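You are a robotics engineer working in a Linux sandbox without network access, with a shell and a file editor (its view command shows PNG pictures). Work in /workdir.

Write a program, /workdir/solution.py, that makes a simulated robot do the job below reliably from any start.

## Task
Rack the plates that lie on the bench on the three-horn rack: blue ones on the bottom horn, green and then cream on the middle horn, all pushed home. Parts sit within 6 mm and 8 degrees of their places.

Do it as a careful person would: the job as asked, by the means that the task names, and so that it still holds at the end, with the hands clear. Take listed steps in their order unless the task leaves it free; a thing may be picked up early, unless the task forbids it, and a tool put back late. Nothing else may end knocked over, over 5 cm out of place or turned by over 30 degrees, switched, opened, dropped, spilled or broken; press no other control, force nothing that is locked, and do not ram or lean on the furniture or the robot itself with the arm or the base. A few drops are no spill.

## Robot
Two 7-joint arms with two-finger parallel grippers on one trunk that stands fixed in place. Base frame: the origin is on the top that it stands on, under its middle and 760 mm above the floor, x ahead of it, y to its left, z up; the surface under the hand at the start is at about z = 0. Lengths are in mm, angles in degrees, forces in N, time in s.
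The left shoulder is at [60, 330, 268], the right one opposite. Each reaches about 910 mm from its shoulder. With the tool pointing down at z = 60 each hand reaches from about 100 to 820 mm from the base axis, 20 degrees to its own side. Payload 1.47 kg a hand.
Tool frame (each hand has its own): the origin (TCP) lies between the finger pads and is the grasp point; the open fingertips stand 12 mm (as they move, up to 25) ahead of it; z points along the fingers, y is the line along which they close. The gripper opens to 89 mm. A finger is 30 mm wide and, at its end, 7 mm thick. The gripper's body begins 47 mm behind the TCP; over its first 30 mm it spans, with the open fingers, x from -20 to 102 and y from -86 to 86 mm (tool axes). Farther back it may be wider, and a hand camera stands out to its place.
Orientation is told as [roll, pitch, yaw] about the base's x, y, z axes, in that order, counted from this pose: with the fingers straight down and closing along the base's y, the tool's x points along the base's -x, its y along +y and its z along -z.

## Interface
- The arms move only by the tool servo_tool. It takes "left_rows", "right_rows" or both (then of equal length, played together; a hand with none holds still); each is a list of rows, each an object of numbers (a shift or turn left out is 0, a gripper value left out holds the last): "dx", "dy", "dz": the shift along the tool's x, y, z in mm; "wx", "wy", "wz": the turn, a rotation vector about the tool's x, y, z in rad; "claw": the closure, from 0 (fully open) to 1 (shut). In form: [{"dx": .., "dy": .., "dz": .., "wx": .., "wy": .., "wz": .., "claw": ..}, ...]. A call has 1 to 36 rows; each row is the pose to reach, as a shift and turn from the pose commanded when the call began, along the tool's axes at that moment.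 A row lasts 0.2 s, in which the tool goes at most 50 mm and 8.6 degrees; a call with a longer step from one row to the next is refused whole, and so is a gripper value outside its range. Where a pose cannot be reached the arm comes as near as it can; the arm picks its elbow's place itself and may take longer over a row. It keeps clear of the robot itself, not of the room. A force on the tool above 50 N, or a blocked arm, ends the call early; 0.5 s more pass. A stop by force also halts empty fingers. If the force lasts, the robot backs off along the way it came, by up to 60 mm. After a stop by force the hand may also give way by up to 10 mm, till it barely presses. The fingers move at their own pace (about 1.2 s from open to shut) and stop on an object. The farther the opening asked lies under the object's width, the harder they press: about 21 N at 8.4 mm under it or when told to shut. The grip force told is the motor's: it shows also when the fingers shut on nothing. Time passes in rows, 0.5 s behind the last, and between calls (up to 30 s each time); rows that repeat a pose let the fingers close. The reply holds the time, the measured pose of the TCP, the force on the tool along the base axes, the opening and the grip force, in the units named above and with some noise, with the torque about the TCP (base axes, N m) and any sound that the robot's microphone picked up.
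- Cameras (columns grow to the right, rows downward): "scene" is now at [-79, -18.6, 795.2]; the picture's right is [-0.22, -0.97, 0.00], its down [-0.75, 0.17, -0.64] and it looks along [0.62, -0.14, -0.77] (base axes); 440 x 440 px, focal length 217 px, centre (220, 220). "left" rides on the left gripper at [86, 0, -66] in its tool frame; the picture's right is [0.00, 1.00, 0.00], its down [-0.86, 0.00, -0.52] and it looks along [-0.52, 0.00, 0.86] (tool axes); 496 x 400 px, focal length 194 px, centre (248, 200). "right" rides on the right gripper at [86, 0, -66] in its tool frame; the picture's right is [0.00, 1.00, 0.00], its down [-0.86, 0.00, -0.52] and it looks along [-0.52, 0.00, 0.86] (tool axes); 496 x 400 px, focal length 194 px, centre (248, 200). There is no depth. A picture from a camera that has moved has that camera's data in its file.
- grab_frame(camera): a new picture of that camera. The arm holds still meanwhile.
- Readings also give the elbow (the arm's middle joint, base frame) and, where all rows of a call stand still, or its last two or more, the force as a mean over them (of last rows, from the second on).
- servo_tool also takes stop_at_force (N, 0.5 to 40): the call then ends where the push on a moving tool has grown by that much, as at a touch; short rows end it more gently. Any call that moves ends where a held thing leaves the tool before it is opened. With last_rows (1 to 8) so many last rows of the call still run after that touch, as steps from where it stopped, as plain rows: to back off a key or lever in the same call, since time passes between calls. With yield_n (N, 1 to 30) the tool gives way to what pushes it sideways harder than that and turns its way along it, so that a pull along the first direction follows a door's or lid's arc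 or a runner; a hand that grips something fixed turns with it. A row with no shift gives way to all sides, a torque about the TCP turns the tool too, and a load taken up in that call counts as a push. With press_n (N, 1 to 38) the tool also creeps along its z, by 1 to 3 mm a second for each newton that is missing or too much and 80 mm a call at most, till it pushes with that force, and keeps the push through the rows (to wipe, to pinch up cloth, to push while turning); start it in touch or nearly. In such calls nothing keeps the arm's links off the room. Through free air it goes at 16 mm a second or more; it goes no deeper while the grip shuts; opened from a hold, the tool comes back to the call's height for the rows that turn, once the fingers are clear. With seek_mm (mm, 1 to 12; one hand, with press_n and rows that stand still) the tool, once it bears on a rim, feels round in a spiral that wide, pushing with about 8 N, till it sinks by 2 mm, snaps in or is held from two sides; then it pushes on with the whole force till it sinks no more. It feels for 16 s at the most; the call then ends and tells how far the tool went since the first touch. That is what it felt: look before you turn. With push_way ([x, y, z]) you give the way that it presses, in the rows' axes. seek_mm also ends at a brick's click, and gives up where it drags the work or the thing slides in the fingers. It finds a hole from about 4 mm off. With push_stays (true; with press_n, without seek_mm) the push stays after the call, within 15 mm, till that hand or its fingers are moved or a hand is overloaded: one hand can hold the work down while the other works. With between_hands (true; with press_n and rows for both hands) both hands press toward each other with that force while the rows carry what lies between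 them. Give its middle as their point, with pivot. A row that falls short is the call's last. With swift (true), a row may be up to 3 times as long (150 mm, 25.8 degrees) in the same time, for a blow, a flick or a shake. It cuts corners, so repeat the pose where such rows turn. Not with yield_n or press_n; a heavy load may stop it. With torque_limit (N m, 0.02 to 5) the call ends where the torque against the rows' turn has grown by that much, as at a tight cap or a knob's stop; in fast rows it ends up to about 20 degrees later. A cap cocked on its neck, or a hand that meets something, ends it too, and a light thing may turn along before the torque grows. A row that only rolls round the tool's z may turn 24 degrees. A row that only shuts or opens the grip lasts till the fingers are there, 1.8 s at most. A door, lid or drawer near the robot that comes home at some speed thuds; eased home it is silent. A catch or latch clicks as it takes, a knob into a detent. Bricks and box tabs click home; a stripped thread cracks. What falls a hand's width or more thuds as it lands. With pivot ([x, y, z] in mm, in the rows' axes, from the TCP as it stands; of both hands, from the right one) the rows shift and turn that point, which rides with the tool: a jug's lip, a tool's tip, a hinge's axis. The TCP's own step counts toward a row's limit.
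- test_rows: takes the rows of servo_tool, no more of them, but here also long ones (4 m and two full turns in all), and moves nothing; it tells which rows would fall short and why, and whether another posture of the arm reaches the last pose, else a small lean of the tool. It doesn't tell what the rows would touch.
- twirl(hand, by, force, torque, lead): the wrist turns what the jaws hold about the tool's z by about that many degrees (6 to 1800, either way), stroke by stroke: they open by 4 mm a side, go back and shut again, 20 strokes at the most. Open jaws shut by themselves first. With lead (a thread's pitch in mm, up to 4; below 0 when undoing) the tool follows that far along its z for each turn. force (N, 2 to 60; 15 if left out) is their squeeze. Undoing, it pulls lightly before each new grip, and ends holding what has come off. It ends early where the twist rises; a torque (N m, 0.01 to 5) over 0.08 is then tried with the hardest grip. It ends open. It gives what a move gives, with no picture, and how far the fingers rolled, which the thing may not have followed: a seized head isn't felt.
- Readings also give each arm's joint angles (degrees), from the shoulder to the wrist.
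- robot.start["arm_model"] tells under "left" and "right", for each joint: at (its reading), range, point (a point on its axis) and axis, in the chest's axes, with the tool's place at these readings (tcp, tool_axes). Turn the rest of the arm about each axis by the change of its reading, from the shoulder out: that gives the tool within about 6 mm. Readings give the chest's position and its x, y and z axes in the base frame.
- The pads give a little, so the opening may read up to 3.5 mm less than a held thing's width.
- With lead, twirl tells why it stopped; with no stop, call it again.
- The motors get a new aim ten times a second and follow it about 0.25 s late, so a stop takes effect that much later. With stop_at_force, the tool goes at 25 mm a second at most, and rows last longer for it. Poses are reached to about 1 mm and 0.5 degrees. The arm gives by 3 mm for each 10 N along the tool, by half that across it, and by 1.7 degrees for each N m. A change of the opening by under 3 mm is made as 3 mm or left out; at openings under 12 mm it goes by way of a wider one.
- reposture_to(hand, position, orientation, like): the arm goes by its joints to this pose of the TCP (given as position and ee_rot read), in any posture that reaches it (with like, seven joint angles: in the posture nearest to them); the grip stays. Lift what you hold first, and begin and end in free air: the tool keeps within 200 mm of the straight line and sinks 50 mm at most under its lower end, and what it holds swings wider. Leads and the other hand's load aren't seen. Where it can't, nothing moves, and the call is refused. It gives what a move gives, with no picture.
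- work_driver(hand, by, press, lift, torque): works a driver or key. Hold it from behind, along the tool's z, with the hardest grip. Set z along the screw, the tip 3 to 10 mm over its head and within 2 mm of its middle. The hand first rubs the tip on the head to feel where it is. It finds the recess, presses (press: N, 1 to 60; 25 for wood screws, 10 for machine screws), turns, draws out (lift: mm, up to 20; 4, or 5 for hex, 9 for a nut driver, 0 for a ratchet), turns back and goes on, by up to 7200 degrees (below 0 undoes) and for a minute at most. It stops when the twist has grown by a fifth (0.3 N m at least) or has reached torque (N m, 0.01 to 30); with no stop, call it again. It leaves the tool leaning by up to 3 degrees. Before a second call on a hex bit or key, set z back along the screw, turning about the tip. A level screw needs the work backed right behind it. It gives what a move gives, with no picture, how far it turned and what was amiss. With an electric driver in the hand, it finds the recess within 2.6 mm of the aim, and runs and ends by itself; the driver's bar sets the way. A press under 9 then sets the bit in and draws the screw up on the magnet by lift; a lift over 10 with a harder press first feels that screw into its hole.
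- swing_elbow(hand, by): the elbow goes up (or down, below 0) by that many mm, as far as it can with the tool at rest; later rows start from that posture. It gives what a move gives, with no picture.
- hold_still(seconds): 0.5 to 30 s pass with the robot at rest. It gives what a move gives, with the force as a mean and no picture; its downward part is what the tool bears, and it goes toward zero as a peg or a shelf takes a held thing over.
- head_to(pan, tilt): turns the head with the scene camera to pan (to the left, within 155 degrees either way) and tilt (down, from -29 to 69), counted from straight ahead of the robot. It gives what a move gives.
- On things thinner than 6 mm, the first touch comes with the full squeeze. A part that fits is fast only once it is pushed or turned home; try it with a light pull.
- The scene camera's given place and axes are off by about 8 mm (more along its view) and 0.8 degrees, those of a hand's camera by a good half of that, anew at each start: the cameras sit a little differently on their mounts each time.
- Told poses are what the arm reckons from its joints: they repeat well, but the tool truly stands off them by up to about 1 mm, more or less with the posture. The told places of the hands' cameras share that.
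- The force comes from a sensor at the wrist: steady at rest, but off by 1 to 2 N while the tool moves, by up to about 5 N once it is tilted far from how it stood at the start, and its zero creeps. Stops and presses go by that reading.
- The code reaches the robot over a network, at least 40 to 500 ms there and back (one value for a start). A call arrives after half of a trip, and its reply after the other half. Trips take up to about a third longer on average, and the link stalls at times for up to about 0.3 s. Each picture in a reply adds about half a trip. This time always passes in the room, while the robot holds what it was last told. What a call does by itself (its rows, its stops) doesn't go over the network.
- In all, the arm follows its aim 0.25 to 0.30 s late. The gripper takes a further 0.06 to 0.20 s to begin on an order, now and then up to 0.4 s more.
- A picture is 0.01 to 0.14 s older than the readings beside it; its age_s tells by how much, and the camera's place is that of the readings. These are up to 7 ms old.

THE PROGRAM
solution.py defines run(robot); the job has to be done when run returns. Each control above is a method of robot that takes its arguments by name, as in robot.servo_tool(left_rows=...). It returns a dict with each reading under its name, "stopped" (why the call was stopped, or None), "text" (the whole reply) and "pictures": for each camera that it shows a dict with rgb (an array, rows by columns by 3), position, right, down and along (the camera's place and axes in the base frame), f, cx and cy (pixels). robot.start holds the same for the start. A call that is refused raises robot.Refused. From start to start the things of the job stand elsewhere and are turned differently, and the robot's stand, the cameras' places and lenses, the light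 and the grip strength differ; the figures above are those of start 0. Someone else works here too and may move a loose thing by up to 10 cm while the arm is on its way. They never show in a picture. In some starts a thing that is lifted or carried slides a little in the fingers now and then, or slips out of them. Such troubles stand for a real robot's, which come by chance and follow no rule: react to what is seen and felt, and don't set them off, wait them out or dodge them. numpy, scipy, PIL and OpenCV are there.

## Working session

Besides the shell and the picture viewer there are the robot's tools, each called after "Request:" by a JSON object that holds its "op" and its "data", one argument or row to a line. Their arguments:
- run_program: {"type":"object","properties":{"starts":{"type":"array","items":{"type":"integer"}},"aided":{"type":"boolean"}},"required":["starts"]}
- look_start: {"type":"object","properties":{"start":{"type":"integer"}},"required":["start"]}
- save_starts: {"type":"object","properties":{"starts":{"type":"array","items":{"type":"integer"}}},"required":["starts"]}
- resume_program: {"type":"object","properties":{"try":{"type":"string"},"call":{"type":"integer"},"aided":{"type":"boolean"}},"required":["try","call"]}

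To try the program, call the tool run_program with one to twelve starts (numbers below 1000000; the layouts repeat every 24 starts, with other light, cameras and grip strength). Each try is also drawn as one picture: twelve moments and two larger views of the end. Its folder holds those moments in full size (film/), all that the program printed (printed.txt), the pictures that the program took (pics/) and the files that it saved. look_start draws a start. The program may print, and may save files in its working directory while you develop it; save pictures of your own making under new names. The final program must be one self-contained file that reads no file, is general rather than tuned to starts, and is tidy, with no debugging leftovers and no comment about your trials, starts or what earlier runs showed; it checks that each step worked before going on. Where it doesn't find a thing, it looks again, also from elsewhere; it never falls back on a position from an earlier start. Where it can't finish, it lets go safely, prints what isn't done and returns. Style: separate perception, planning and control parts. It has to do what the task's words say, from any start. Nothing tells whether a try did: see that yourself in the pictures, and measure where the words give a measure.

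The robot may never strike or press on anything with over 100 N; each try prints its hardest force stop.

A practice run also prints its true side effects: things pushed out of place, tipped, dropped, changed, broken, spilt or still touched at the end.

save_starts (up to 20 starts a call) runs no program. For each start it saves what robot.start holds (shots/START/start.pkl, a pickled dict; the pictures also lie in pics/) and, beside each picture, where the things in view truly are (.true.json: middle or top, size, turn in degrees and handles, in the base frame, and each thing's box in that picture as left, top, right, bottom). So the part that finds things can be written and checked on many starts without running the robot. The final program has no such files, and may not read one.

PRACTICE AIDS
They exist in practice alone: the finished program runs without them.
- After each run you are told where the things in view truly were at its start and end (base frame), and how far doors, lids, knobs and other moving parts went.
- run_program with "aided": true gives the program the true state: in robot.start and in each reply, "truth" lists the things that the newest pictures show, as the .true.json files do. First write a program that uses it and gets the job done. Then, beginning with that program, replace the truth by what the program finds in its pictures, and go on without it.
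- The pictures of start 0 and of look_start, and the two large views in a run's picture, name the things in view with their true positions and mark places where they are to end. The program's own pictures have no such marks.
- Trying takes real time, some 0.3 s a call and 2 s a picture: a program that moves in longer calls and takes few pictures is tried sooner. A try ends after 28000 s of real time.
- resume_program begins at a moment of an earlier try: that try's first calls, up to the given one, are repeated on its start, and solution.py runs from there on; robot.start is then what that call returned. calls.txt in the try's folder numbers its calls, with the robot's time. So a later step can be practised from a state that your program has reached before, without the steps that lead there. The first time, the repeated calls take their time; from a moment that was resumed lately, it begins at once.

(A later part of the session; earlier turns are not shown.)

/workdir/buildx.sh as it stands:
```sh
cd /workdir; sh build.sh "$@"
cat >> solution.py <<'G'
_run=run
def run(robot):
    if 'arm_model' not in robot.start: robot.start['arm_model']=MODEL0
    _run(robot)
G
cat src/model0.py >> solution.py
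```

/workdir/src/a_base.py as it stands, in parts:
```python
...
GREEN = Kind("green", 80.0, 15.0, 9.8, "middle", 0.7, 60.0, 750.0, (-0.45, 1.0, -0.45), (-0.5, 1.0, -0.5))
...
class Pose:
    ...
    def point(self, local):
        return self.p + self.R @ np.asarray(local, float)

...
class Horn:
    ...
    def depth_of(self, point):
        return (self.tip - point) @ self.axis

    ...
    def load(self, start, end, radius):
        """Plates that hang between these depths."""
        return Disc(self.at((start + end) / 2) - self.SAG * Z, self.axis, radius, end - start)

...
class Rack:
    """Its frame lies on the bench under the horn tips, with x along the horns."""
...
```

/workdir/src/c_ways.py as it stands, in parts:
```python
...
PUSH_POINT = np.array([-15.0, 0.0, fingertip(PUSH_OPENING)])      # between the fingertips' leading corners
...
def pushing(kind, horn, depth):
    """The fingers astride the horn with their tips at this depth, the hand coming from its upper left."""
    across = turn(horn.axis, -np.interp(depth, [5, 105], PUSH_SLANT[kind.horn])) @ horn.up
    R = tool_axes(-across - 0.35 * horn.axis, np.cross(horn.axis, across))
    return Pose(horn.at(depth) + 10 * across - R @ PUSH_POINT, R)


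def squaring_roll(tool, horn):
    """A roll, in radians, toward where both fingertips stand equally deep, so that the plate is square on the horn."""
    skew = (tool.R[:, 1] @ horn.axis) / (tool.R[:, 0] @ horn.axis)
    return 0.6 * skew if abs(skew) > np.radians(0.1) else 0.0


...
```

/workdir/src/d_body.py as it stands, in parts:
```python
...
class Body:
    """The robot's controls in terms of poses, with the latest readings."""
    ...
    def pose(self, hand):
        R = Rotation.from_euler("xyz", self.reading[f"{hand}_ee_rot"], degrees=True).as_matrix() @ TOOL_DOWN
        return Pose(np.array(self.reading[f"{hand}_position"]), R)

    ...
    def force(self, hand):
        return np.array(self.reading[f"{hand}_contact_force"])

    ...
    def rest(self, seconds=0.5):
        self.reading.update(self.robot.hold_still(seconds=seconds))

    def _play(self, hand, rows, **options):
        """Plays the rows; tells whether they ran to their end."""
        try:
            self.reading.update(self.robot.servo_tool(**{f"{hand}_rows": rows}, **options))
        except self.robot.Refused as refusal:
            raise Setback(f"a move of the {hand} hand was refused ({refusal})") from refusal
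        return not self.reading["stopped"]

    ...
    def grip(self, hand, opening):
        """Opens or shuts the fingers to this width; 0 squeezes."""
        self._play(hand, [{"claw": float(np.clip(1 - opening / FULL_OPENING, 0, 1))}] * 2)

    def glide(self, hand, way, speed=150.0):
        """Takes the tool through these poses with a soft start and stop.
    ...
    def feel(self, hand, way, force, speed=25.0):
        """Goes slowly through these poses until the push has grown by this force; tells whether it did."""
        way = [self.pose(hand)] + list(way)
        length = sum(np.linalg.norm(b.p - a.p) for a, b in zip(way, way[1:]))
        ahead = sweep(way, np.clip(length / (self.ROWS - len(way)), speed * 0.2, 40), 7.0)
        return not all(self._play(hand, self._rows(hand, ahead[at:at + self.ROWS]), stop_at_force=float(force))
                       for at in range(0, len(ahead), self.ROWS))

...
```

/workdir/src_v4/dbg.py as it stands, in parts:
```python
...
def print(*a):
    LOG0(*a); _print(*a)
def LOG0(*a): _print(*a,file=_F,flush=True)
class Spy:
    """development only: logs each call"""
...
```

```bash
cd /workdir && grep -E "^[ABC] " runs/048_start132/calls.log
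```

```text
A small steps
A 0.2 -0.51 -0.19 [-43.9, -7.7, 35.2, 110.2, -53.0, 90.6, 8.9] [58.6, -6.7, 164.6]
A 0.4 -0.51 -0.19 [-43.9, -7.7, 35.2, 110.2, -53.0, 90.6, 8.9] [58.6, -6.7, 164.6]
A 0.6 -0.51 -0.19 [-43.9, -7.7, 35.2, 110.2, -53.0, 90.6, 8.9] [58.6, -6.7, 164.6]
A 0.8 0.40 -0.19 [-43.9, -7.9, 35.1, 110.4, -53.0, 90.4, 8.8] [58.6, -6.7, 164.6]
A 1.0 0.30 -0.19 [-43.9, -7.9, 35.1, 110.4, -53.0, 90.4, 8.8] [58.6, -6.7, 164.6]
A 1.2 0.30 -0.19 [-43.9, -7.9, 35.1, 110.4, -53.0, 90.4, 8.8] [58.6, -6.7, 164.6]
A 1.4 0.79 -0.19 [-43.9, -8.0, 35.1, 110.6, -52.9, 90.5, 8.9] [58.6, -6.7, 164.6]
A 1.6 0.79 -0.19 [-43.9, -8.0, 35.1, 110.6, -52.9, 90.5, 8.9] [58.6, -6.7, 164.6]
A 1.8 1.79 -0.19 [-43.9, -8.2, 34.9, 110.8, -52.8, 90.3, 8.8] [58.6, -6.7, 164.6]
A 2.0 1.69 -0.19 [-43.9, -8.2, 34.9, 110.8, -52.8, 90.3, 8.8] [58.6, -6.7, 164.6]
A 2.2 1.69 -0.19 [-43.9, -8.2, 34.9, 110.8, -52.8, 90.3, 8.8] [58.6, -6.7, 164.6]
A 2.4 1.79 -0.19 [-43.9, -8.2, 34.9, 110.8, -52.8, 90.3, 8.8] [58.6, -6.7, 164.6]
A 2.6 1.69 -0.19 [-43.9, -8.2, 34.9, 110.8, -52.8, 90.3, 8.8] [58.6, -6.7, 164.6]
A 2.8 2.61 -0.19 [-43.9, -8.4, 34.8, 111.0, -52.8, 90.1, 8.7] [58.6, -6.7, 164.6]
A 3.0 2.51 -0.19 [-43.9, -8.4, 34.8, 110.9, -52.8, 90.1, 8.7] [58.6, -6.7, 164.6]
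A 3.2 2.51 -0.19 [-43.9, -8.4, 34.8, 110.9, -52.8, 90.1, 8.7] [58.6, -6.7, 164.6]
A 3.4 2.51 -0.19 [-43.9, -8.4, 34.8, 110.9, -52.8, 90.1, 8.7] [58.6, -6.7, 164.6]
A 3.6 2.51 -0.19 [-43.9, -8.4, 34.8, 110.9, -52.8, 90.1, 8.7] [58.6, -6.7, 164.6]
A 3.8 3.12 -0.19 [-43.9, -8.5, 34.8, 111.1, -52.7, 90.1, 8.7] [58.6, -6.7, 164.6]
A 4.0 3.12 -0.19 [-43.9, -8.5, 34.8, 111.1, -52.7, 90.1, 8.7] [58.6, -6.7, 164.6]
A 4.2 4.02 -0.19 [-43.9, -8.7, 34.6, 111.3, -52.7, 89.9, 8.6] [58.6, -6.7, 164.6]
A 4.4 4.02 -0.19 [-43.9, -8.7, 34.6, 111.3, -52.7, 89.9, 8.6] [58.6, -6.7, 164.6]
A 4.6 4.02 -0.19 [-43.9, -8.7, 34.6, 111.3, -52.7, 89.9, 8.6] [58.6, -6.7, 164.6]
A 4.8 4.61 -0.19 [-43.9, -8.9, 34.7, 111.4, -52.6, 89.9, 8.6] [58.6, -6.7, 164.6]
A 5.0 4.61 -0.19 [-43.9, -8.9, 34.7, 111.4, -52.6, 89.9, 8.6] [58.6, -6.7, 164.6]
A 5.2 5.33 -0.19 [-43.9, -9.1, 34.5, 111.6, -52.5, 89.8, 8.5] [58.6, -6.7, 164.6]
A 5.4 5.33 -0.19 [-43.9, -9.1, 34.5, 111.6, -52.5, 89.8, 8.5] [58.6, -6.7, 164.6]
A 5.6 5.33 -0.19 [-43.9, -9.1, 34.5, 111.6, -52.5, 89.8, 8.5] [58.6, -6.7, 164.6]
A 5.8 5.33 -0.19 [-43.9, -9.1, 34.5, 111.6, -52.5, 89.8, 8.5] [58.6, -6.7, 164.6]
A 6.0 5.33 -0.19 [-43.9, -9.1, 34.5, 111.6, -52.5, 89.8, 8.5] [58.6, -6.7, 164.6]
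B reapproach
B 0.2 0.52 -0.19 [-43.9, -9.2, 34.4, 111.8, -52.5, 89.6, 8.6]
B 0.4 1.31 -0.19 [-43.7, -9.3, 34.3, 111.9, -52.5, 89.6, 8.6]
B 0.6 0.70 -0.19 [-43.7, -9.2, 34.3, 111.8, -52.5, 89.7, 8.6]
B 0.8 1.71 -0.19 [-43.7, -9.3, 34.1, 112.0, -52.5, 89.5, 8.5]
B 1.0 1.61 -0.19 [-43.6, -9.3, 34.1, 112.0, -52.5, 89.5, 8.5]
B 1.2 1.59 -0.19 [-43.5, -9.3, 34.0, 111.9, -52.5, 89.6, 8.5]
B 1.4 2.40 -0.19 [-43.4, -9.5, 33.9, 112.1, -52.4, 89.5, 8.5]
B 1.6 2.22 -0.19 [-43.4, -9.5, 33.8, 112.1, -52.5, 89.5, 8.5]
B 1.8 3.11 -0.19 [-43.3, -9.7, 33.7, 112.3, -52.4, 89.4, 8.5]
B 2.0 2.30 -0.19 [-43.2, -9.5, 33.6, 112.1, -52.5, 89.5, 8.5]
B 2.2 2.51 -0.19 [-43.1, -9.6, 33.6, 112.2, -52.4, 89.5, 8.5]
B 2.4 3.33 -0.19 [-43.1, -9.7, 33.4, 112.4, -52.4, 89.4, 8.5]
B 2.6 3.64 -0.19 [-43.0, -9.8, 33.3, 112.5, -52.4, 89.3, 8.5]
B 2.8 3.83 -0.19 [-42.9, -9.8, 33.3, 112.5, -52.4, 89.4, 8.5]
B 3.0 4.04 -0.19 [-42.9, -9.8, 33.1, 112.5, -52.4, 89.3, 8.5]
B 3.2 3.92 -0.19 [-42.8, -9.8, 33.1, 112.5, -52.4, 89.3, 8.5]
B 3.4 4.64 -0.19 [-42.7, -9.9, 33.0, 112.7, -52.4, 89.3, 8.4]
B 3.6 4.14 -0.19 [-42.6, -9.8, 32.9, 112.6, -52.5, 89.3, 8.4]
B 3.8 4.53 -0.19 [-42.5, -9.9, 32.9, 112.6, -52.4, 89.3, 8.5]
B 4.0 4.44 -0.19 [-42.5, -9.9, 32.8, 112.6, -52.4, 89.3, 8.5]
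C fresh single moves
C 0.0 0.47 -0.07 [-42.0, -6.8, 33.8, 109.6, -53.5, 91.9, 9.2]
C 0.2 0.22 +0.13 [-41.8, -6.7, 33.6, 109.4, -53.3, 92.0, 8.8]
C 0.4 -0.31 -0.07 [-41.6, -6.7, 33.5, 109.6, -53.7, 91.9, 9.3]
C 0.6 0.56 -0.25 [-41.5, -6.9, 33.0, 109.4, -53.0, 91.6, 8.7]
C 0.8 1.45 -0.01 [-41.2, -7.1, 33.0, 109.9, -53.5, 91.8, 9.1]
C 1.0 0.71 -0.07 [-41.0, -6.8, 32.9, 109.8, -53.6, 92.0, 9.3]
C 1.2 1.60 +0.01 [-40.8, -7.0, 32.6, 109.9, -53.6, 91.9, 9.2]
C 1.4 0.94 -0.31 [-40.6, -7.0, 32.2, 109.7, -53.3, 91.6, 9.1]
C 1.6 1.59 +0.01 [-40.4, -6.9, 32.2, 109.8, -53.6, 92.0, 9.1]
C 1.8 2.31 +0.01 [-40.1, -7.0, 32.0, 109.9, -53.6, 92.0, 9.2]
C 2.0 2.05 +0.04 [-39.9, -6.9, 31.8, 109.8, -53.6, 92.2, 9.2]
C 2.2 2.51 -0.28 [-39.8, -7.2, 31.4, 110.0, -53.3, 91.7, 9.2]
```

```bash
cd /workdir && grep -E "^  #" runs/048_start132/calls.log | sed -n 3,54p | sed -E 's/.* p(\[[^]]*\]).*/\1/' | tr '\n' ' '; cat > src/x_exp.py <<'F'
def run(robot):
    r=Spy(robot); b=Body(r); rack=Rack((377.6,-599.6),0.59); horn=rack.horns['middle']; kind=GREEN
    b.rest()
    def dep():
        p=b.pose('right'); return horn.depth_of(p.point(PUSH_POINT)), np.degrees(p.R[:,1]@horn.axis)
    def play(rr): b._play('right',[dict(zip(("dx","dy","dz","wx","wy","wz"),map(float,x))) for x in rr])
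    def series(tag,pre,n=14):
        b.glide('right',[pushing(kind,horn,-45)]); b.glide('right',[pushing(kind,horn,-35)],30)
        R=b.pose('right').R; u=np.r_[-horn.axis@R,0,0,0]; v=np.r_[np.cross(u[:3],[0,1,0]),0,0,0]; w=np.r_[0,0,0,u[:3]*np.pi/180]
        out=[]
        for k in range(n):
            play([a*u+c*v+e*w for a,c,e in pre]+[0.2*u]*3)
            d,s=dep(); out.append((d-0.2*k,s))
        out=np.array(out); LOG0('X',tag,np.round(out[:,0]-out[:,0].mean(),2).tolist(),'sd %.2f'%out[:,0].std(),'skew sd %.2f'%out[:,1].std())
    series('lateral3',[(0,3,0),(0,3,0)])
    series('lateral6',[(0,6,0),(0,6,0)])
    series('twist2',[(0,0,2),(0,0,2)])
    series('twist4',[(0,0,4),(0,0,4)])
    series('back6',[(-6,0,0),(-6,0,0)])
    series('back12',[(-12,0,0),(-12,0,0)])
F
sh buildx.sh x_exp
```

```text
[431.7,-578.8,410.1] [432.2,-578.6,410.2] [432.2,-578.6,410.2] [432.2,-578.6,410.2] [431.3,-579.1,410.2] [431.4,-579.1,410.2] [431.4,-579.1,410.2] [430.9,-578.1,410.2] [430.9,-578.1,410.2] [429.9,-578.5,410.2] [430.0,-578.5,410.2] [430.0,-578.5,410.2] [429.9,-578.5,410.2] [430.0,-578.5,410.2] [429.1,-579.3,409.9] [429.2,-579.3,409.9] [429.2,-579.3,409.9] [429.2,-579.3,409.9] [429.2,-579.3,409.9] [428.6,-579.1,409.7] [428.6,-579.1,409.7] [427.7,-579.3,409.8] [427.7,-579.3,409.8] [427.7,-579.3,409.8] [427.1,-578.5,409.7] [427.1,-578.5,409.7] [426.4,-579.1,409.5] [426.4,-579.1,409.5] [426.4,-579.1,409.5] [426.4,-579.1,409.5] [426.4,-579.1,409.5] [425.9,-579.2,409.1] [425.1,-578.8,409.2] [425.7,-579.2,409.5] [424.7,-579.6,409.3] [424.8,-579.6,409.3] [424.8,-579.4,409.7] [424.0,-579.2,409.5] [424.2,-579.6,409.2] [423.3,-579.4,409.2] [424.1,-579.7,409.5] [423.9,-579.2,409.3] [423.1,-579.5,409.0] [422.8,-579.8,408.7] [422.6,-579.3,408.8] [422.4,-580.0,408.8] [422.5,-579.9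,409.1] [421.8,-579.7,408.7] [422.3,-580.1,408.8] [421.9,-579.2,408.8] [422.0,-579.9,408.8] [442.0,-578.0,410.6] 
```

Request:
{"op": "resume_program", "data": {
  "try": "044_start132",
  "call": 371
}}

```text
start 132: the program ran to its end; ended at 750 s after 97 calls; force stops 0; side effects: none; picture: runs/049_start132/film.png
truly, at the start (base frame, mm): two-kilo weight plate middle [468.0, -33.0, 10.0], turned 87.0 degrees; two-kilo weight plate middle [460.0, -510.0, 10.0], turned 92.0 degrees; two-kilo weight plate middle [464.0, -262.0, 10.0], turned 101.0 degrees; one-kilo weight plate middle [459.0, 181.0, 8.0], turned 101.0 degrees; one-kilo weight plate middle [665.0, 180.0, 8.0], turned 102.0 degrees; one-kilo weight plate middle [707.0, -180.0, 8.0], turned 88.0 degrees; one-kilo weight plate middle [682.0, -530.0, 8.0], turned 88.0 degrees; half-kilo weight plate middle [482.0, -698.0, 6.0], turned 94.0 degrees; half-kilo weight plate middle [694.0, -7.0, 6.0], turned 96.0 degrees; half-kilo weight plate middle [709.0, -361.0, 6.0], turned 91.0 degrees; half-kilo weight plate middle [658.0, -703.0, 6.0], turned 92.0 degrees; one-and-a-half-kilo weight plate middle [248.0, -600.0, 601.0], turned 95.0 degrees; one-and-a-half-kilo weight plate middle [230.0, -600.0, 600.0], turned 92.0 degrees; five-kilo weight plate middle [234.0, -600.0, 145.0], turned 92.0 degrees
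truly, at the end (base frame, mm): two-kilo weight plate middle [256.0, -600.0, 146.0], turned 84.0 degrees; two-kilo weight plate middle [296.0, -600.0, 148.0], turned 93.0 degrees; two-kilo weight plate middle [276.0, -600.0, 147.0], turned 91.0 degrees; one-kilo weight plate middle [347.0, -600.0, 391.0], turned 87.0 degrees; one-kilo weight plate middle [665.0, 180.0, 8.0], turned 102.0 degrees; one-kilo weight plate middle [707.0, -180.0, 8.0], turned 88.0 degrees; one-kilo weight plate middle [682.0, -530.0, 8.0], turned 88.0 degrees; half-kilo weight plate middle [482.0, -698.0, 6.0], turned 94.0 degrees; half-kilo weight plate middle [694.0, -7.0, 6.0], turned 96.0 degrees; half-kilo weight plate middle [709.0, -361.0, 6.0], turned 91.0 degrees; half-kilo weight plate middle [658.0, -703.0, 6.0], turned 92.0 degrees; one-and-a-half-kilo weight plate middle [248.0, -600.0, 601.0], turned 95.0 degrees; one-and-a-half-kilo weight plate middle [230.0, -600.0, 600.0], turned 92.0 degrees; five-kilo weight plate middle [234.0, -600.0, 145.0], turned 92.0 degrees
```

```bash
cd /workdir && grep -E "^X " runs/049_start132/calls.log
```

```text
X lateral3 [-0.22, -0.22, 0.19, -0.12, -0.1, -0.02, 0.26, -0.02, -0.32, 0.49, 0.2, -0.21, -0.1, 0.21] sd 0.22 skew sd 0.00
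X lateral6 [-0.05, -0.34, -0.35, -0.55, -0.45, 0.25, -0.25, -0.02, -0.05, -0.03, 0.46, 0.76, 0.46, 0.17] sd 0.37 skew sd 0.00
X twist2 [0.14, 0.14, -0.06, -0.06, -0.28, -0.17, 0.1, -0.47, -0.57, 0.19, -0.19, 0.43, 0.14, 0.66] sd 0.32 skew sd 0.11
X twist4 [0.02, -0.07, 0.01, -0.08, -0.3, -0.23, -0.11, -0.19, 0.19, 0.2, -0.19, 0.48, 0.32, -0.05] sd 0.21 skew sd 0.07
X back6 [0.17, -0.35, 0.07, 0.06, 0.27, 0.09, -0.13, -0.43, 0.17, -0.13, -0.14, -0.01, -0.01, 0.4] sd 0.22 skew sd 0.00
X back12 [0.28, 0.6, -0.2, 0.19, 0.3, 0.02, 0.6, 0.0, -0.01, 0.29, -0.2, -0.4, -1.01, -0.46] sd 0.42 skew sd 0.01
```

```bash
cd /workdir && ls runs | sed -E 's/_start.*//' | uniq -c | tr '\n' ';'; echo; for v in src_v1 src_v2 src_v3; do echo "=== $v"; ls -la --time-style=full-iso $v/e_job.py | cut -c24-70; awk '/def push\(/,/# ---- back/' $v/e_job.py | grep -v '^\s*$' | head -48 | cut -c1-150; done 2>&1 | head -150
```

```text
      1 002;      1 004;      1 005;      1 006;      1 007;      1 008;      1 009;      4 010;      1 011;      1 012;      1 013;      1 014;      1 015;      1 016;      2 017;      1 018;      2 019;      1 020;      1 021;      1 022;      1 023;      1 024;      1 025;      1 026;      1 027;      1 028;     12 029;      4 030;     12 031;      1 032;      1 034;     10 037;      4 038;      8 039;      4 040;      4 041;      4 042;      3 043;      6 044;      1 045;      8 046;      1 047;      1 048;      1 049;
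=== src_v1
t 10350 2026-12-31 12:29:05.614085599 +0000 src
=== src_v2
t 19656 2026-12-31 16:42:58.686571712 +0000 src
    def push(self, kind, horn, depth, slack):
        """Pushes the plate's face to this depth, at the last in small steps, or until it bears within slack of it.
        Returns the depth reached and the greatest load."""
        body = self.body
        before, astride, _ = body.approach("right", [pushing_way(kind, horn)], hand_margin=-np.inf)
        body.glide("right", [before])
        body.rest()
        idle, most = body.force("right"), 0.0
        body.feel("right", [astride], 10)
        for _ in range(50):
            reached = horn.depth_of(body.pose("right").point(PUSH_POINT))
            short, load = depth - reached, (body.force("right") - idle) @ horn.axis
            most = max(most, load)
            if short < 0 or load > (0.7 * kind.weight + 8 if short < slack else 38):
                break
            if short > slack + 12 and load < 20:
                body.glide("right", [pushing(kind, horn, depth - slack - 2)], 40)
            else:
                give = 0.25 * max(0.0, 0.5 * kind.weight - load)
                body.nudge("right", -min(2.0, max(0.4, 0.6 * short) + give) * horn.axis)
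        body.glide("right", [astride, before], 120)
        return reached, most
    def push_home(self, kind, horn):
        """Pushes the plate along the horn; tells whether it came home.
        The first plate on a horn goes on until it bears, which tells where the others belong. These are brought to
        within a fraction of a millimetre of the stack, so that the hand does not squeeze it."""
        self.body.grip("right", PUSH_OPENING)
        self.body.room.solids.append(horn.load(15, horn.seat, kind.radius))
        home = horn.seat - kind.thickness
        aim, slack, tolerance = (home - 0.3 - 0.45 * horn.count, 1.5, 1.5) if horn.count else (home + 8, 14.0, 12.0)
        for _ in range(3):
            reached, load = self.push(kind, horn, aim, slack)
            if load < 0.25 * kind.weight:
                raise Setback("the plate is not on the horn")
            if reached > aim - tolerance:
                break
        horn.seat = home if horn.count and reached > aim - tolerance else reached
        horn.count += 1
        self.scout.set_rack(self.scout.rack)
        return reached > aim - tolerance
    # ---- back to the bench
=== src_v3
t 22410 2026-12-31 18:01:40.752245698 +0000 src
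    def push(self, kind, horn, depth, slack, limit):
        """Pushes the plate's face to this depth, at the last in small steps.
        It ends early where the plate bears within slack of that, or jams with the limit's force before. Returns the
        depth reached and the greatest load."""
        body = self.body
        if abs(body.opening("right") - PUSH_OPENING) > 3:
            body.grip("right", PUSH_OPENING)
        body.room.solids.append(horn.load(15, horn.seat, kind.radius))
        before, astride, _ = body.approach("right", [pushing_way(kind, horn)], hand_margin=-np.inf)
        body.glide("right", [before])
        body.rest()
        idle, most = body.force("right"), 0.0
        body.feel("right", [astride], 10)
        for _ in range(50):
            reached = horn.depth_of(body.pose("right").point(PUSH_POINT))
            short, load = depth - reached, (body.force("right") - idle) @ horn.axis
            most = max(most, load)
            if short < 0 or load > (0.7 * kind.weight + 8 if short < slack else limit):
                break
            if short > slack + 12 and load < 20:
                body.glide("right", [pushing(kind, horn, depth - slack - 2)], 40)
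            else:
                give = 0.25 * max(0.0, 0.5 * kind.weight - load)
                body.nudge("right", -min(2.0, max(0.4, 0.6 * short) + give) * horn.axis)
        body.glide("right", [astride, before], 120)
        return reached, most
    def push_home(self, kind, horn):
        """Pushes the plate along the horn; tells whether it came home.
        The first plate on a horn goes on until it bears, which tells where the others belong. These are brought to
        within a fraction of a millimetre of the stack, so that the hand does not squeeze it."""
        home = horn.seat - kind.thickness
        aim, slack, tolerance = (home - 0.3 - 0.45 * horn.count, 1.5, 1.5) if horn.count else (home + 8, 14.0, 12.0)
        greatest = 0.0
        for limit in (0.7 * kind.weight + 14, 38, 38):
            reached, load = persist(lambda: self.push(kind, horn, aim, slack, limit))
            greatest = max(greatest, load)
            if reached > aim - tolerance:
                break
        if greatest < 0.25 * kind.weight:
            raise Setback("the plate is not on the horn")
        horn.seat = home if horn.count and reached > aim - tolerance else reached
        horn.count += 1
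        self.scout.set_rack(self.scout.rack)
        return reached > aim - tolerance
    # ---- back to the bench
```

```bash
cd /workdir && for d in runs/*; do n=$(grep -cE "^@@ push|^push|@@ home" $d/calls.log 2>/dev/null); k=$(grep -h "hardest at" $d/calls.log 2>/dev/null | tail -1 | sed -E 's/.*hardest at ([0-9]+) N.*/\1/'); echo -n "${d#runs/}:$n${k:+(!$k)} "; done; echo; awk '/def push\(/,/# ---- back/' sol_037_dev.py | head -50 | cut -c1-150
```

```text
002_start1: 004_start0: 005_start0: 006_start0: 007_start0: 008_start0: 009_start0: 010_start0: 010_start1: 010_start11: 010_start7: 011_start0:0 012_start0:0 013_start1:0 014_start24:0 015_start24:1 016_start24:0 017_start24:1(!50) 017_start34:2(!50) 018_start24:0(!71) 019_start24:11(!58) 019_start34:11(!178) 020_start34:0(!127) 021_start34:0(!163) 022_start34:0(!169) 023_start34:0 024_start34:0(!311) 025_start34:0(!166) 026_start34:0(!173) 027_start34:0 028_start54:11 029_start50:0 029_start51:0 029_start52:0 029_start53:0 029_start55:0 029_start56:0 029_start58:0 029_start61:0 029_start66:0 029_start68:0 029_start70:0 029_start71:0 030_start100:11 030_start101:11 030_start105:11 030_start108:11 031_start104:0 031_start109:11 031_start110:11 031_start111:11 031_start112:3 031_start113:11 031_start114:11 031_start115:11 031_start116:11 031_start117:10 031_start98:11 031_start99:11 032_start114:0 034_start104: 037_start104:11 037_start112:11 037_start117:11 037_start120:11 037_start121:11 037_start122:11 037_start123:11 037_start124:11 037_start125:11 037_start126:11 038_start1000:11 038_start1001:0 038_start1002:11 038_start1008:0 039_start1010:0 039_start1012:0 039_start1026:0 039_start1028:0 039_start1035:0 039_start1038:0 039_start14:0 039_start21:0 040_start1012:0 040_start1023:0 040_start16:0 040_start20:0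 041_start1001:11 041_start1005:11 041_start1008:4 041_start1011:11 042_start1002:10 042_start1006:12(!72) 042_start1008:11 042_start1018:11 043_start1006:13 043_start1007:11(!162) 043_start1013:12 044_start130:11 044_start131:13(!137) 044_start132:11 044_start133:11 044_start134:11 044_start135:11 045_start132:0 046_start136:11 046_start137:11 046_start138:11 046_start139:11(!162) 046_start140:11 046_start141:11 046_start142:11 046_start143:11 047_start132:0 048_start132:0 049_start132:0 
    def push(self, kind, horn, depth, slack):
        """Pushes the plate's face to this depth, at the last in small steps, or until it bears within slack of it.

        Returns the depth reached and the greatest load."""
        body = self.body
        before, astride, _ = body.approach("right", [pushing_way(kind, horn)], hand_margin=-np.inf)
        body.glide("right", [before])
        body.rest()
        idle, most = body.force("right"), 0.0
        body.feel("right", [astride], 10)
        for _ in range(50):
            reached = horn.depth_of(body.pose("right").point(PUSH_POINT))
            short, load = depth - reached, (body.force("right") - idle) @ horn.axis
            most = max(most, load)
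            if short < 0 or load > (0.7 * kind.weight + 8 if short < slack else 38):
                break
            if short > slack + 12 and load < 20:
                body.glide("right", [pushing(kind, horn, depth - slack - 2)], 40)
            else:
                give = 0.25 * max(0.0, 0.5 * kind.weight - load)
                body.nudge("right", -min(2.0, max(0.4, 0.6 * short) + give) * horn.axis)
        body.glide("right", [astride, before], 120)
        return reached, most

    def push_home(self, kind, horn):
        """Pushes the plate along the horn; tells whether it came home.

        The first plate on a horn goes on until it bears, which tells where the others belong. These are brought to
        within a fraction of a millimetre of the stack, so that the hand does not squeeze it."""
        self.body.grip("right", PUSH_OPENING)
        self.body.room.solids.append(horn.load(15, horn.seat, kind.radius))
        home = horn.seat - kind.thickness
        aim, slack, tolerance = (home - 0.3 - 0.45 * horn.count, 1.5, 1.5) if horn.count else (home + 8, 14.0, 12.0)
        for _ in range(3):
            reached, load = persist(lambda: self.push(kind, horn, aim, slack))
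            if load < 0.25 * kind.weight:
                raise Setback("the plate is not on the horn")
            if reached > aim - tolerance:
                break
        horn.seat = home if horn.count and reached > aim - tolerance else reached
        horn.count += 1
        self.scout.set_rack(self.scout.rack)
        return reached > aim - tolerance

    # ---- back to the bench
    def push(s,kind,horn,depth,slack):
        r=super().push(kind,horn,depth,slack); LOG0('@@ push',kind.name,'aim',round(depth,1),'reached',np.round(r,1)); return r
class DJob(Job):
    def work(s):
        super().work(); h=s.scout.rack.horns
```

```bash
cd /workdir && ls runs/046_start139 runs/043_start1007 | head -30; ls shots | tr '\n' ' '; ls shots/19 shots/19/pics 2>/dev/null | head; grep -nE "@@ (hover|push|aim)|hardest" runs/046_start139/calls.log | cut -c1-110 | sed -n 1,40p; grep -n "@@ hover" -A6 runs/046_start139/calls.log | sed -n 1,8p | cut -c1-170
```

```text
runs/043_start1007:
calls.log
calls.txt
film
film.png
log.pkl
pics
printed.txt
solution.py

runs/046_start139:
calls.log
calls.txt
film
film.png
log.pkl
pics
printed.txt
solution.py
0 1 10 1000 1001 1002 1003 1004 1005 1006 1007 1008 1009 1010 1011 1012 1013 1014 1015 1016 1017 1018 1019 1020 1021 1022 1023 1024 1025 1026 1027 1028 1029 1030 1031 1032 1033 1034 1035 1036 1037 1038 1039 104 11 12 13 14 15 16 17 18 19 2 20 21 22 23 3 4 5 6 7 8 9 shots/19:
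pics
start.pkl

shots/19/pics:
000_left.json
000_left.png
000_left.true.json
000_right.json
000_right.png
87:@@ hover left blue [474.8 -38.9] True offset [ 0.4 -0.9  0. ]
115:@@ aim [0.0, -1.0] True
169:@@ push blue aim 120.7 reached [112.2  22.3]
183:@@ hover right blue [ 458.3 -258. ] True offset [ 1.7 -2.   0. ]
201:@@ hover left blue [441.6 -68.6] True offset [-0.2 -0.8  0. ]
229:@@ aim [0.0, -1.0] True
258:@@ push blue aim 91.3 reached [92.2 12.2]
273:@@ hover right blue [ 457.8 -487.4] True offset [ 0.1 -0.9  0. ]
291:@@ hover left blue [439.7 -68.5] True offset [ 0.5 -0.8  0. ]
319:@@ aim [0.0, -1.0] True
340:@@ push blue aim 71.0 reached [71.7 12.7]
387:@@ hover left green [481.3 190.6] True offset [ 0.4 -0.7  0. ]
415:@@ aim [0.0, -1.0] True
482:@@ push green aim 151.3 reached [142.8  15.9]
495:@@ hover left green [694.7 166.5] True offset [ 0.8 -0.6  0. ]
523:@@ aim [0.0, -1.0] True
544:@@ push green aim 126.5 reached [126.5   7.8]
557:@@ hover right green [ 680.6 -181.6] True offset [-0.8 -1.3  0. ]
574:@@ hover left green [ 489.3 -126.5] True offset [ 0.6 -3.1  0. ]
602:@@ aim [0.0, -1.0] True
655:@@ push green aim 110.8 reached [110.8   8. ]
669:@@ hover right green [ 688.  -537.3] True offset [-0.2 -0.3  0. ]
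686:@@ hover left green [ 464.5 -157.2] True offset [ 0.8 -2.4  0. ]
714:@@ aim [0.0, -1.0] True
735:     ! ['stops so far: 1, the hardest at 162 N', 'stopped in row 4 (right hand): the force on the tool pas
737:     ! ['stops so far: 1, the hardest at 162 N']
738:@@ push green aim 95.1 reached [95.  20.9]
742:     ! ['stops so far: 1, the hardest at 162 N']
744:     ! ['stops so far: 1, the hardest at 162 N']
746:     ! ['stops so far: 1, the hardest at 162 N']
748:     ! ['stops so far: 1, the hardest at 162 N']
755:     ! ['stops so far: 1, the hardest at 162 N']
757:     ! ['stops so far: 1, the hardest at 162 N']
759:     ! ['stops so far: 1, the hardest at 162 N']
761:     ! ['stops so far: 1, the hardest at 162 N']
764:     ! ['stops so far: 1, the hardest at 162 N']
766:     ! ['stops so far: 1, the hardest at 162 N']
768:     ! ['stops so far: 1, the hardest at 162 N']
770:     ! ['stops so far: 1, the hardest at 162 N']
772:     ! ['stops so far: 1, the hardest at 162 N']
87:@@ hover left blue [474.8 -38.9] True offset [ 0.4 -0.9  0. ]
88-  #82 servo6 l t113.2 p[504.6,9.7,51.0] e[0.1,0.0,150.2] F[0.5,0.1,0.3] T[-0.02,0.05,0.0] g88.8/0.0 q[24,29,13,110,-9,42,12]  
89-  #83 servo11 l t116.2 p[504.1,10.6,19.1] e[0.1,0.0,150.2] F[0.2,0.1,0.2] T[-0.02,0.02,0.0] g88.8/0.0 q[24,33,12,110,-10,38,13] {'stop_at_force': 5.5} 
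90-  #84 servo2 l t117.9 p[503.8,10.5,19.4] e[0.2,0.1,149.9] F[-3.4,2.4,6.7] T[-1.16,0.63,-0.36] g74.1/27.5 q[24,32,12,110,-10,38,12]  
91-  #85 servo7 l t121.2 p[504.3,10.0,88.0] e[-0.2,-0.4,149.8] F[0.0,0.5,-19.7] T[0.92,-0.58,0.0] g74.1/27.5 q[24,25,14,108,-8,48,11]  
92-  #86 servo8 l t124.3 p[459.9,18.3,99.3] e[-0.3,-0.3,180.0] F[0.1,0.4,-19.5] T[1.08,0.01,0.0] g74.1/27.2 q[28,17,11,118,-4,46,41]  
93-  #87 servo22 l t129.5 p[441.5,-72.5,164.0] e[90.4,0.2,-179.6] F[-1.5,2.1,-18.9] T[0.29,0.0,0.23] g74.1/27.2 q[-4,28,30,130,106,69,-71]  
--
```

```bash
cd /workdir && cat > roll.py <<'F'
import sys,glob,re,json,numpy as np
def truth(start):
    out={}
    for f in glob.glob(f'shots/{start%24}/pics/*.true.json'):
        j=json.load(open(f)); j=j if isinstance(j,list) else j.get('things',j)
        for t in j:
            if t['centre'][2]<20: out[tuple(t['centre'][:2])]=t['yaw']
    return [[np.array(k,float),v] for k,v in out.items()]
def rd(l):
    return np.array(eval(re.search(r' p(\[.*?\])',l).group(1))),eval(re.search(r' e(\[.*?\])',l).group(1)),float(re.search(r' g[\d.]+/([\d.]+)',l).group(1))
for d in sorted(sum((glob.glob(f'runs/{p}*') for p in sys.argv[1:]),[])):
    try: L=open(d+'/calls.log').read().split('\n')
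    except: continue
    P=truth(int(d.split('start')[1])); out=[]; 
    for i,l in enumerate(L):
        if 'passed its limit' in l and l.startswith('  #'): out.append('KICK')
        m=re.match(r'@@ hover (\w+) (\w+) \[ *([-\d.]+) +([-\d.]+) *\]',l)
        if not m: continue
        hand,kind=m.group(1),m.group(2); xy=np.array([float(m.group(3)),float(m.group(4))])
        if not P: continue
        pl=min(P,key=lambda p:np.linalg.norm(p[0]-xy))
        if np.linalg.norm(pl[0]-xy)>40: pl=[xy,np.nan]; P.append(pl)
        seq=[rd(x) for x in L[i+1:i+14] if x.startswith('  #') and ' p[' in x and f' {hand[0]} t' in x]
        held=[]
        for s in seq:
            if s[2]>10: held.append(s)
            elif held: break
        if not held: pl[1]=np.nan; continue
        g=held[0]; b=np.degrees(np.arctan2(*(g[0][:2]-xy)[::-1])); yaw=g[1][2]
        b=yaw+90+180*round((b-yaw-90)/180)
        if any(abs(s[1][0])>60 for s in held):
            if kind!='blue': out.append((kind[0],(pl[1]-b)%360))
        else:
            e=held[-1]; t=e[1][2]-yaw; r=np.linalg.norm(g[0][:2]-xy)
            pl[0]=e[0][:2]-r*np.array([np.cos(np.radians(b+t)),np.sin(np.radians(b+t))]); pl[1]+=t
    s='';prev=None
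    for o in out:
        if o=='KICK': s+=' KICK'; continue
        s+=f' {o[0]}{o[1]:.0f}'+(f'({(o[1]-prev+180)%360-180:+.0f})' if prev is not None else ''); prev=o[1]
    print(d[5:],s)
F
python3 roll.py 019 037 041 042 043 044 046
```

```text
019_start24  KICK KICK KICK g58 g27(-32) g34(+7) gnan(+nan) c1(+nan) c33(+32) c357(-36) c47(+50)
019_start34  g88 g352(-96) g29(+37) gnan(+nan) KICK c353(+nan) c33(+40) c36(+3) c24(-12)
037_start104  g76 g22(-54) g74(+52) g77(+3) c1(-76) c62(+61) c100(+37) c92(-8)
037_start112  g61 g27(-35) g46(+19) g104(+59) c356(-108) c80(+85) c129(+48) c50(-79)
037_start117  g78 g360(-79) g49(+49) g76(+27) c334(-101) c58(+83) c76(+18) c76(-0)
037_start120  g58 g356(-62) g47(+50) g82(+35) c1(-80) c48(+46) cnan(+nan) cnan(+nan)
037_start121  g37 g359(-39) g77(+78) g95(+19) c359(-96) c83(+84) c95(+12) c65(-30)
037_start122  g46 g7(-39) g37(+30) g75(+38) c4(-71) c88(+84) c105(+17) c75(-30)
037_start123  g63 g10(-52) g40(+29) g74(+35) c329(-105) c58(+89) c72(+14) c102(+30)
037_start124  g63 g351(-72) g52(+60) g68(+17) c334(-94) c55(+80) c68(+13) c68(+0)
037_start125  g76 g0(-76) g42(+42) g78(+35) c4(-73) c58(+54) c108(+49) c59(-49)
037_start126  g30 g5(-26) g44(+40) g71(+27) c337(-94) c57(+80) cnan(+nan) cnan(+nan)
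041_start1001  g20 g6(-14) gnan(+nan) g71(+nan) c358(-73) c71(+73) c71(+0) c71(+0)
041_start1005  g78 g0(-78) gnan(+nan) g77(+nan) c334(-103) cnan(+nan) cnan(+nan) c54(+nan)
041_start1008  gnan g356(+nan)
041_start1011  gnan g10(+nan) g340(-30) g39(+59) g75(+36) c359(-76) c329(-30) c58(+89) cnan(+nan) cnan(+nan)
042_start1002  g68 g328(-100) g38(+70) g98(+60) c330(-128) c59(+89) cnan(+nan) c102(+nan) cnan(+nan)
042_start1006  KICK KICK KICK KICK KICK KICK KICK KICK KICK KICK KICK KICK KICK KICK KICK KICK KICK KICK KICK KICK KICK KICK KICK KICK KICK KICK KICK KICK KICK KICK KICK KICK KICK KICK KICK KICK KICK KICK KICK KICK KICK KICK KICK KICK KICK KICK KICK KICK KICK KICK KICK KICK KICK KICK KICK KICK KICK KICK KICK KICK KICK KICK KICK KICK KICK KICK KICK KICK KICK KICK KICK KICK KICK KICK KICK KICK KICK KICK KICK KICK KICK KICK KICK KICK KICK KICK KICK KICK KICK KICK KICK KICK KICK KICK KICK KICK KICK KICK KICK KICK KICK KICK KICK KICK KICK KICK KICK KICK KICK KICK KICK KICK KICK KICK KICK KICK KICK KICK KICK KICK KICK KICK KICK KICK KICK KICK KICK KICK KICK KICK KICK KICK KICK KICK KICK KICK KICK KICK KICK KICK KICK KICK KICK KICK KICK KICK KICK KICK KICK KICK KICK KICK KICK KICK KICK KICK KICK KICK KICK KICK KICK KICK KICK KICK KICK KICK KICK KICK KICK KICK KICK KICK KICK KICK KICK KICK KICK KICK KICK KICK KICK KICK KICK KICK KICK KICK KICK KICK KICK KICK KICK KICK KICK KICK KICK KICK KICK KICK KICK KICK g34 g320(-74) g48(+87) g74(+27) c329(-106) c63(+94) c120(+58) c121(+0)
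042_start1008  gnan g357(+nan) g357(+1) g47(+49) g47(+0) g81(+34) gnan(+nan) c1(+nan) c1(+0) c58(+57) c58(+0) c90(+32) c322(-129) c120(+159)
042_start1018  gnan g22(+nan) g352(-29) g43(+50) g13(-30) g78(+66) gnan(+nan) c323(+nan) c324(+0) c79(+115) c31(-48) cnan(+nan) cnan(+nan)
043_start1006  g64 g20(-44) g47(+27) g75(+27) c329(-106) c63(+94) c74(+12) cnan(+nan) cnan(+nan)
043_start1007  g63 g353(-70) g49(+56) KICK g68(+18) c1(-66) c56(+55) c131(+75) c131(+0)
043_start1013  g76 g30(-47) g42(+13) g78(+36) c4(-74) c58(+54) c103(+45) c88(-15)
044_start130  g28 g351(-37) g73(+82) g79(+6) c323(-116) c60(+97) cnan(+nan) cnan(+nan)
044_start131  g26 g358(-28) g42(+44) g106(+63) c337(-128) KICK c62(+85) cnan(+nan) c76(+nan)
044_start132  g41 g12(-29) g42(+30) g69(+27) c336(-93) c59(+83) c99(+40) c69(-30)
044_start133  g39 g6(-32) g45(+39) g76(+30) c333(-103) c47(+74) c122(+75) c93(-30)
044_start134  g23 g29(+6) g53(+24) g99(+46) c358(-101) c53(+55) c125(+72) cnan(+nan)
044_start135  g35 g10(-24) g43(+32) g66(+23) c333(-93) c43(+69) c96(+53) c96(-0)
046_start136  g61 g27(-34) g46(+18) g74(+28) c356(-78) c50(+54) c130(+80) c80(-49)
046_start137  g20 g6(-14) g44(+38) g70(+27) c358(-72) c55(+57) cnan(+nan) cnan(+nan)
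046_start138  g38 g358(-41) g68(+70) g97(+29) c330(-127) c60(+90) c132(+72) cnan(+nan)
046_start139  g74 g355(-79) g73(+78) g66(-7) KICK c327(-99) c56(+89) c120(+64) c115(-5)
046_start140  g59 g348(-71) g45(+57) g73(+28) c359(-73) c49(+50) c133(+84) cnan(+nan)
046_start141  g78 g0(-78) g49(+49) g106(+57) c334(-132) c58(+84) c76(+18) c76(+0)
046_start142  g64 g350(-74) g48(+58) g74(+26) c329(-105) c63(+94) c104(+41) c103(-0)
046_start143  g63 g353(-70) g19(+26) g67(+48) c1(-66) c86(+86) c57(-30) c56(-0)
```

```bash
cd /workdir && cat > src/x_exp.py <<'F'
def run(robot):
    r=Spy(robot); b=Body(r); rack=Rack((377.6,-599.6),0.59); horn=rack.horns['middle']; kind=GREEN
    b.rest(); idle=b.force('right')
    def dep():
        p=b.pose('right'); return horn.depth_of(p.point(PUSH_POINT)), np.degrees(p.R[:,1]@horn.axis),(b.force('right')-idle)@horn.axis
    def peck(step,roll,pre):
        u=-horn.axis@b.pose('right').R
        b._play('right',[dict(zip(("dx","dy","dz","wz"),map(float,[*(step-x)*u,roll]))) for x in pre])
    b.grip('right',62)
    b.feel('right',[pushing(kind,horn,5)],10); b.feel('right',[pushing(kind,horn,30)],17)
    for n,aim in enumerate(range(38,135,6)):
        pre=[(3,3,1.5,0,0,0),(4,4,0,0,0),(3,0,0,0)][n%3]
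        out=[]; best=-99
        for _ in range(30):
            d,s,load=dep(); best=max(best,d); short=aim-best; out.append('%.1f/%.0f'%(aim-d,load))
            if short<0.2: break
            peck(np.clip(0.5*(short-0.6),0.12,2),squaring_roll(b.pose('right'),horn),pre)
        LOG0('X',n%3,'%+.2f %+.2f'%(-short,s),' '.join(out[2:]))
    b.glide('right',[pushing(kind,horn,5),pushing(kind,horn,-45)],120)
F
sh buildx.sh x_exp
```

```text
(no output)
```

Request:
{"op": "resume_program", "data": {
  "try": "044_start132",
  "call": 371
}}

```text
start 132: the program ran to its end; ended at 801 s after 126 calls; force stops 0; side effects: none; picture: runs/050_start132/film.png
truly, at the start (base frame, mm): two-kilo weight plate middle [468.0, -33.0, 10.0], turned 87.0 degrees; two-kilo weight plate middle [460.0, -510.0, 10.0], turned 92.0 degrees; two-kilo weight plate middle [464.0, -262.0, 10.0], turned 101.0 degrees; one-kilo weight plate middle [459.0, 181.0, 8.0], turned 101.0 degrees; one-kilo weight plate middle [665.0, 180.0, 8.0], turned 102.0 degrees; one-kilo weight plate middle [707.0, -180.0, 8.0], turned 88.0 degrees; one-kilo weight plate middle [682.0, -530.0, 8.0], turned 88.0 degrees; half-kilo weight plate middle [482.0, -698.0, 6.0], turned 94.0 degrees; half-kilo weight plate middle [694.0, -7.0, 6.0], turned 96.0 degrees; half-kilo weight plate middle [709.0, -361.0, 6.0], turned 91.0 degrees; half-kilo weight plate middle [658.0, -703.0, 6.0], turned 92.0 degrees; one-and-a-half-kilo weight plate middle [248.0, -600.0, 601.0], turned 95.0 degrees; one-and-a-half-kilo weight plate middle [230.0, -600.0, 600.0], turned 92.0 degrees; five-kilo weight plate middle [234.0, -600.0, 145.0], turned 92.0 degrees
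truly, at the end (base frame, mm): two-kilo weight plate middle [256.0, -600.0, 146.0], turned 84.0 degrees; two-kilo weight plate middle [296.0, -600.0, 148.0], turned 93.0 degrees; two-kilo weight plate middle [276.0, -600.0, 147.0], turned 91.0 degrees; one-kilo weight plate middle [237.0, -600.0, 385.0], turned 87.0 degrees; one-kilo weight plate middle [665.0, 180.0, 8.0], turned 102.0 degrees; one-kilo weight plate middle [707.0, -180.0, 8.0], turned 88.0 degrees; one-kilo weight plate middle [682.0, -530.0, 8.0], turned 88.0 degrees; half-kilo weight plate middle [482.0, -698.0, 6.0], turned 94.0 degrees; half-kilo weight plate middle [694.0, -7.0, 6.0], turned 96.0 degrees; half-kilo weight plate middle [709.0, -361.0, 6.0], turned 91.0 degrees; half-kilo weight plate middle [658.0, -703.0, 6.0], turned 92.0 degrees; one-and-a-half-kilo weight plate middle [248.0, -600.0, 601.0], turned 95.0 degrees; one-and-a-half-kilo weight plate middle [230.0, -600.0, 600.0], turned 92.0 degrees; five-kilo weight plate middle [234.0, -600.0, 145.0], turned 92.0 degrees
```

```bash
cd /workdir && grep -E "^X " runs/050_start132/calls.log
```

```text
X 0 -0.01 +0.05 6.7/5 4.9/6 2.8/5 2.1/5 1.4/5 0.3/6 0.0/5
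X 1 +0.05 +0.16 2.2/6 1.6/5 0.2/5 -0.1/3
X 2 +0.00 -0.03 2.5/5 1.4/5 0.7/4 0.4/4 0.2/3 -0.0/4
X 0 -0.19 +0.03 3.1/6 2.6/6 0.7/6 0.6/5 0.6/5 0.5/5 0.4/5 0.2/5
X 1 -0.11 +0.14 1.7/5 1.8/4 1.4/4 0.5/4 0.4/4 0.3/4 0.2/3 0.3/4 0.1/4
X 2 -0.11 +0.03 2.9/6 2.3/6 0.5/6 0.1/5
X 0 +0.06 -0.05 2.7/5 2.6/5 1.1/5 0.7/4 0.4/4 -0.1/4
X 1 -0.12 -0.05 3.8/6 1.7/6 0.2/5 0.1/4
X 2 +0.35 -0.05 2.5/5 2.0/6 1.8/6 1.1/6 1.0/5 0.7/6 0.6/5 0.6/6 0.6/6 0.6/6 0.6/6 -0.4/6
X 0 +0.36 -0.10 2.5/7 1.6/6 0.8/5 0.9/5 0.8/5 -0.4/5
X 1 -0.10 -0.02 2.3/5 1.6/5 1.0/4 0.8/5 0.2/5 0.1/4
X 2 +0.31 -0.02 3.3/5 1.8/6 0.8/6 0.6/6 0.3/5 -0.3/4
X 0 -0.00 -0.05 3.4/6 2.0/6 1.4/6 0.3/5 0.0/4
X 1 -0.12 -0.08 2.2/5 1.8/5 1.4/6 0.4/5 0.1/5
X 2 +0.13 -0.05 2.3/5 1.9/5 1.0/6 0.7/5 0.3/5 -0.1/5
X 0 +0.26 -0.06 3.0/5 1.8/5 1.7/6 0.4/5 -0.3/4
X 1 -0.07 +0.08 2.7/4 2.1/5 1.2/5 0.5/5 0.1/4
```

```bash
cd /workdir && n=$(grep -n "passed its limit" runs/044_start131/calls.log | head -1 | cut -d: -f1); sed -n "$((n-3)),\$p" runs/044_start131/calls.log | grep -vE "^  #|stops so far: 1, the hardest at 137 N'\]" | grep -vE "@@ (mounts|held|survey)" | cut -c1-170 | head -40; python3 - <<'F'
import pickle,glob,collections
for d in sorted(glob.glob('runs/04[123]*/log.pkl')):
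    L=pickle.load(open(d,'rb')); s=set()
    for e in L:
        for t in e['truth'] or []:
            if 370<t['centre'][2]<400 and abs(t['centre'][1]+600)<3 and t['centre'][0]<345: s.add(t['centre'][0])
    print(d[5:18],sorted(s))
F
```

```text
     ! ['stops so far: 1, the hardest at 137 N', 'stopped in row 2 (right hand): the force on the tool passed its limit at 137 N (the readings are from after the stop); t
Trying again: the right hand ran into something.
@@ push cream aim 79.5 reached [79.7  0.1]
Starting over: the plate is not on the horn.
@@ hover right cream [ 689.7 -361.2] True offset [-0.1  0.   0. ]
@@ hover left cream [ 489.8 -128.8] True offset [-0.1 -0.2  0. ]
@@ aim [0.0, -1.0] True
@@ push cream aim 79.5 reached [70.1 18.4]
@@ push cream aim 79.5 reached [70.6 39.6]
@@ push cream aim 79.5 reached [70.6 38.8]
@@ rack [ 375.7 -599.5    0. ] 0.12 [(False, 69.6), (False, 70.3), (True, 121.0)]
@@ hover right cream [ 466.6 -704. ] True offset [-0.3  0.   0. ]
@@ hover right cream [ 490.1 -677.6] True offset [ 0.3 -0.2  0. ]
@@ hover left cream [ 464.5 -159. ] True offset [ 0.4 -0.6  0. ]
@@ aim [0.0, -1.0] True
@@ push cream aim 57.5 reached [57.9  4.6]
@@ rack [ 375.7 -599.5    0. ] 0.12 [(False, 69.6), (False, 57.5), (True, 121.0)]
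@@ hover right cream [ 652.1 -736.7] True offset [-0.9  0.9  0. ]
@@ hover left cream [ 464.6 -159.7] True offset [ 0.4 -0.5  0. ]
@@ aim [0.0, -1.0] True
@@ push cream aim 44.7 reached [44.8  4.3]
@@ rack [ 375.7 -599.5    0. ] 0.12 [(False, 69.6), (False, 44.7), (True, 121.0)]
@@ face cream 0.4
Racked 3 blue, 4 green, 3 cream.
Not done: a cream plate is on its horn but not home.
Not done: 1 of the cream plates not racked.
041_start1001 [228.0, 243.0, 258.0, 274.0, 288.0, 301.0, 314.0, 327.0]
041_start1005 [228.0, 243.0, 244.0, 258.0, 274.0, 288.0, 301.0, 314.0, 327.0]
041_start1008 [228.0]
041_start1011 [228.0, 244.0, 259.0, 274.0, 288.0, 300.0, 314.0, 327.0]
042_start1002 [228.0, 243.0, 258.0, 274.0, 288.0, 300.0, 302.0, 314.0, 316.0, 327.0]
042_start1006 [228.0, 243.0, 258.0, 274.0, 288.0, 301.0, 314.0]
042_start1008 [228.0, 243.0, 258.0, 274.0, 288.0, 301.0, 314.0, 327.0]
042_start1018 [278.0, 293.0, 309.0, 324.0, 338.0]
043_start1006 [228.0, 243.0, 259.0, 274.0, 288.0, 301.0, 314.0, 327.0]
043_start1007 [228.0, 229.0, 243.0, 244.0, 259.0, 274.0, 288.0, 301.0, 314.0, 327.0]
043_start1013 [178.0, 194.0, 209.0, 224.0, 238.0, 251.0, 264.0]
```

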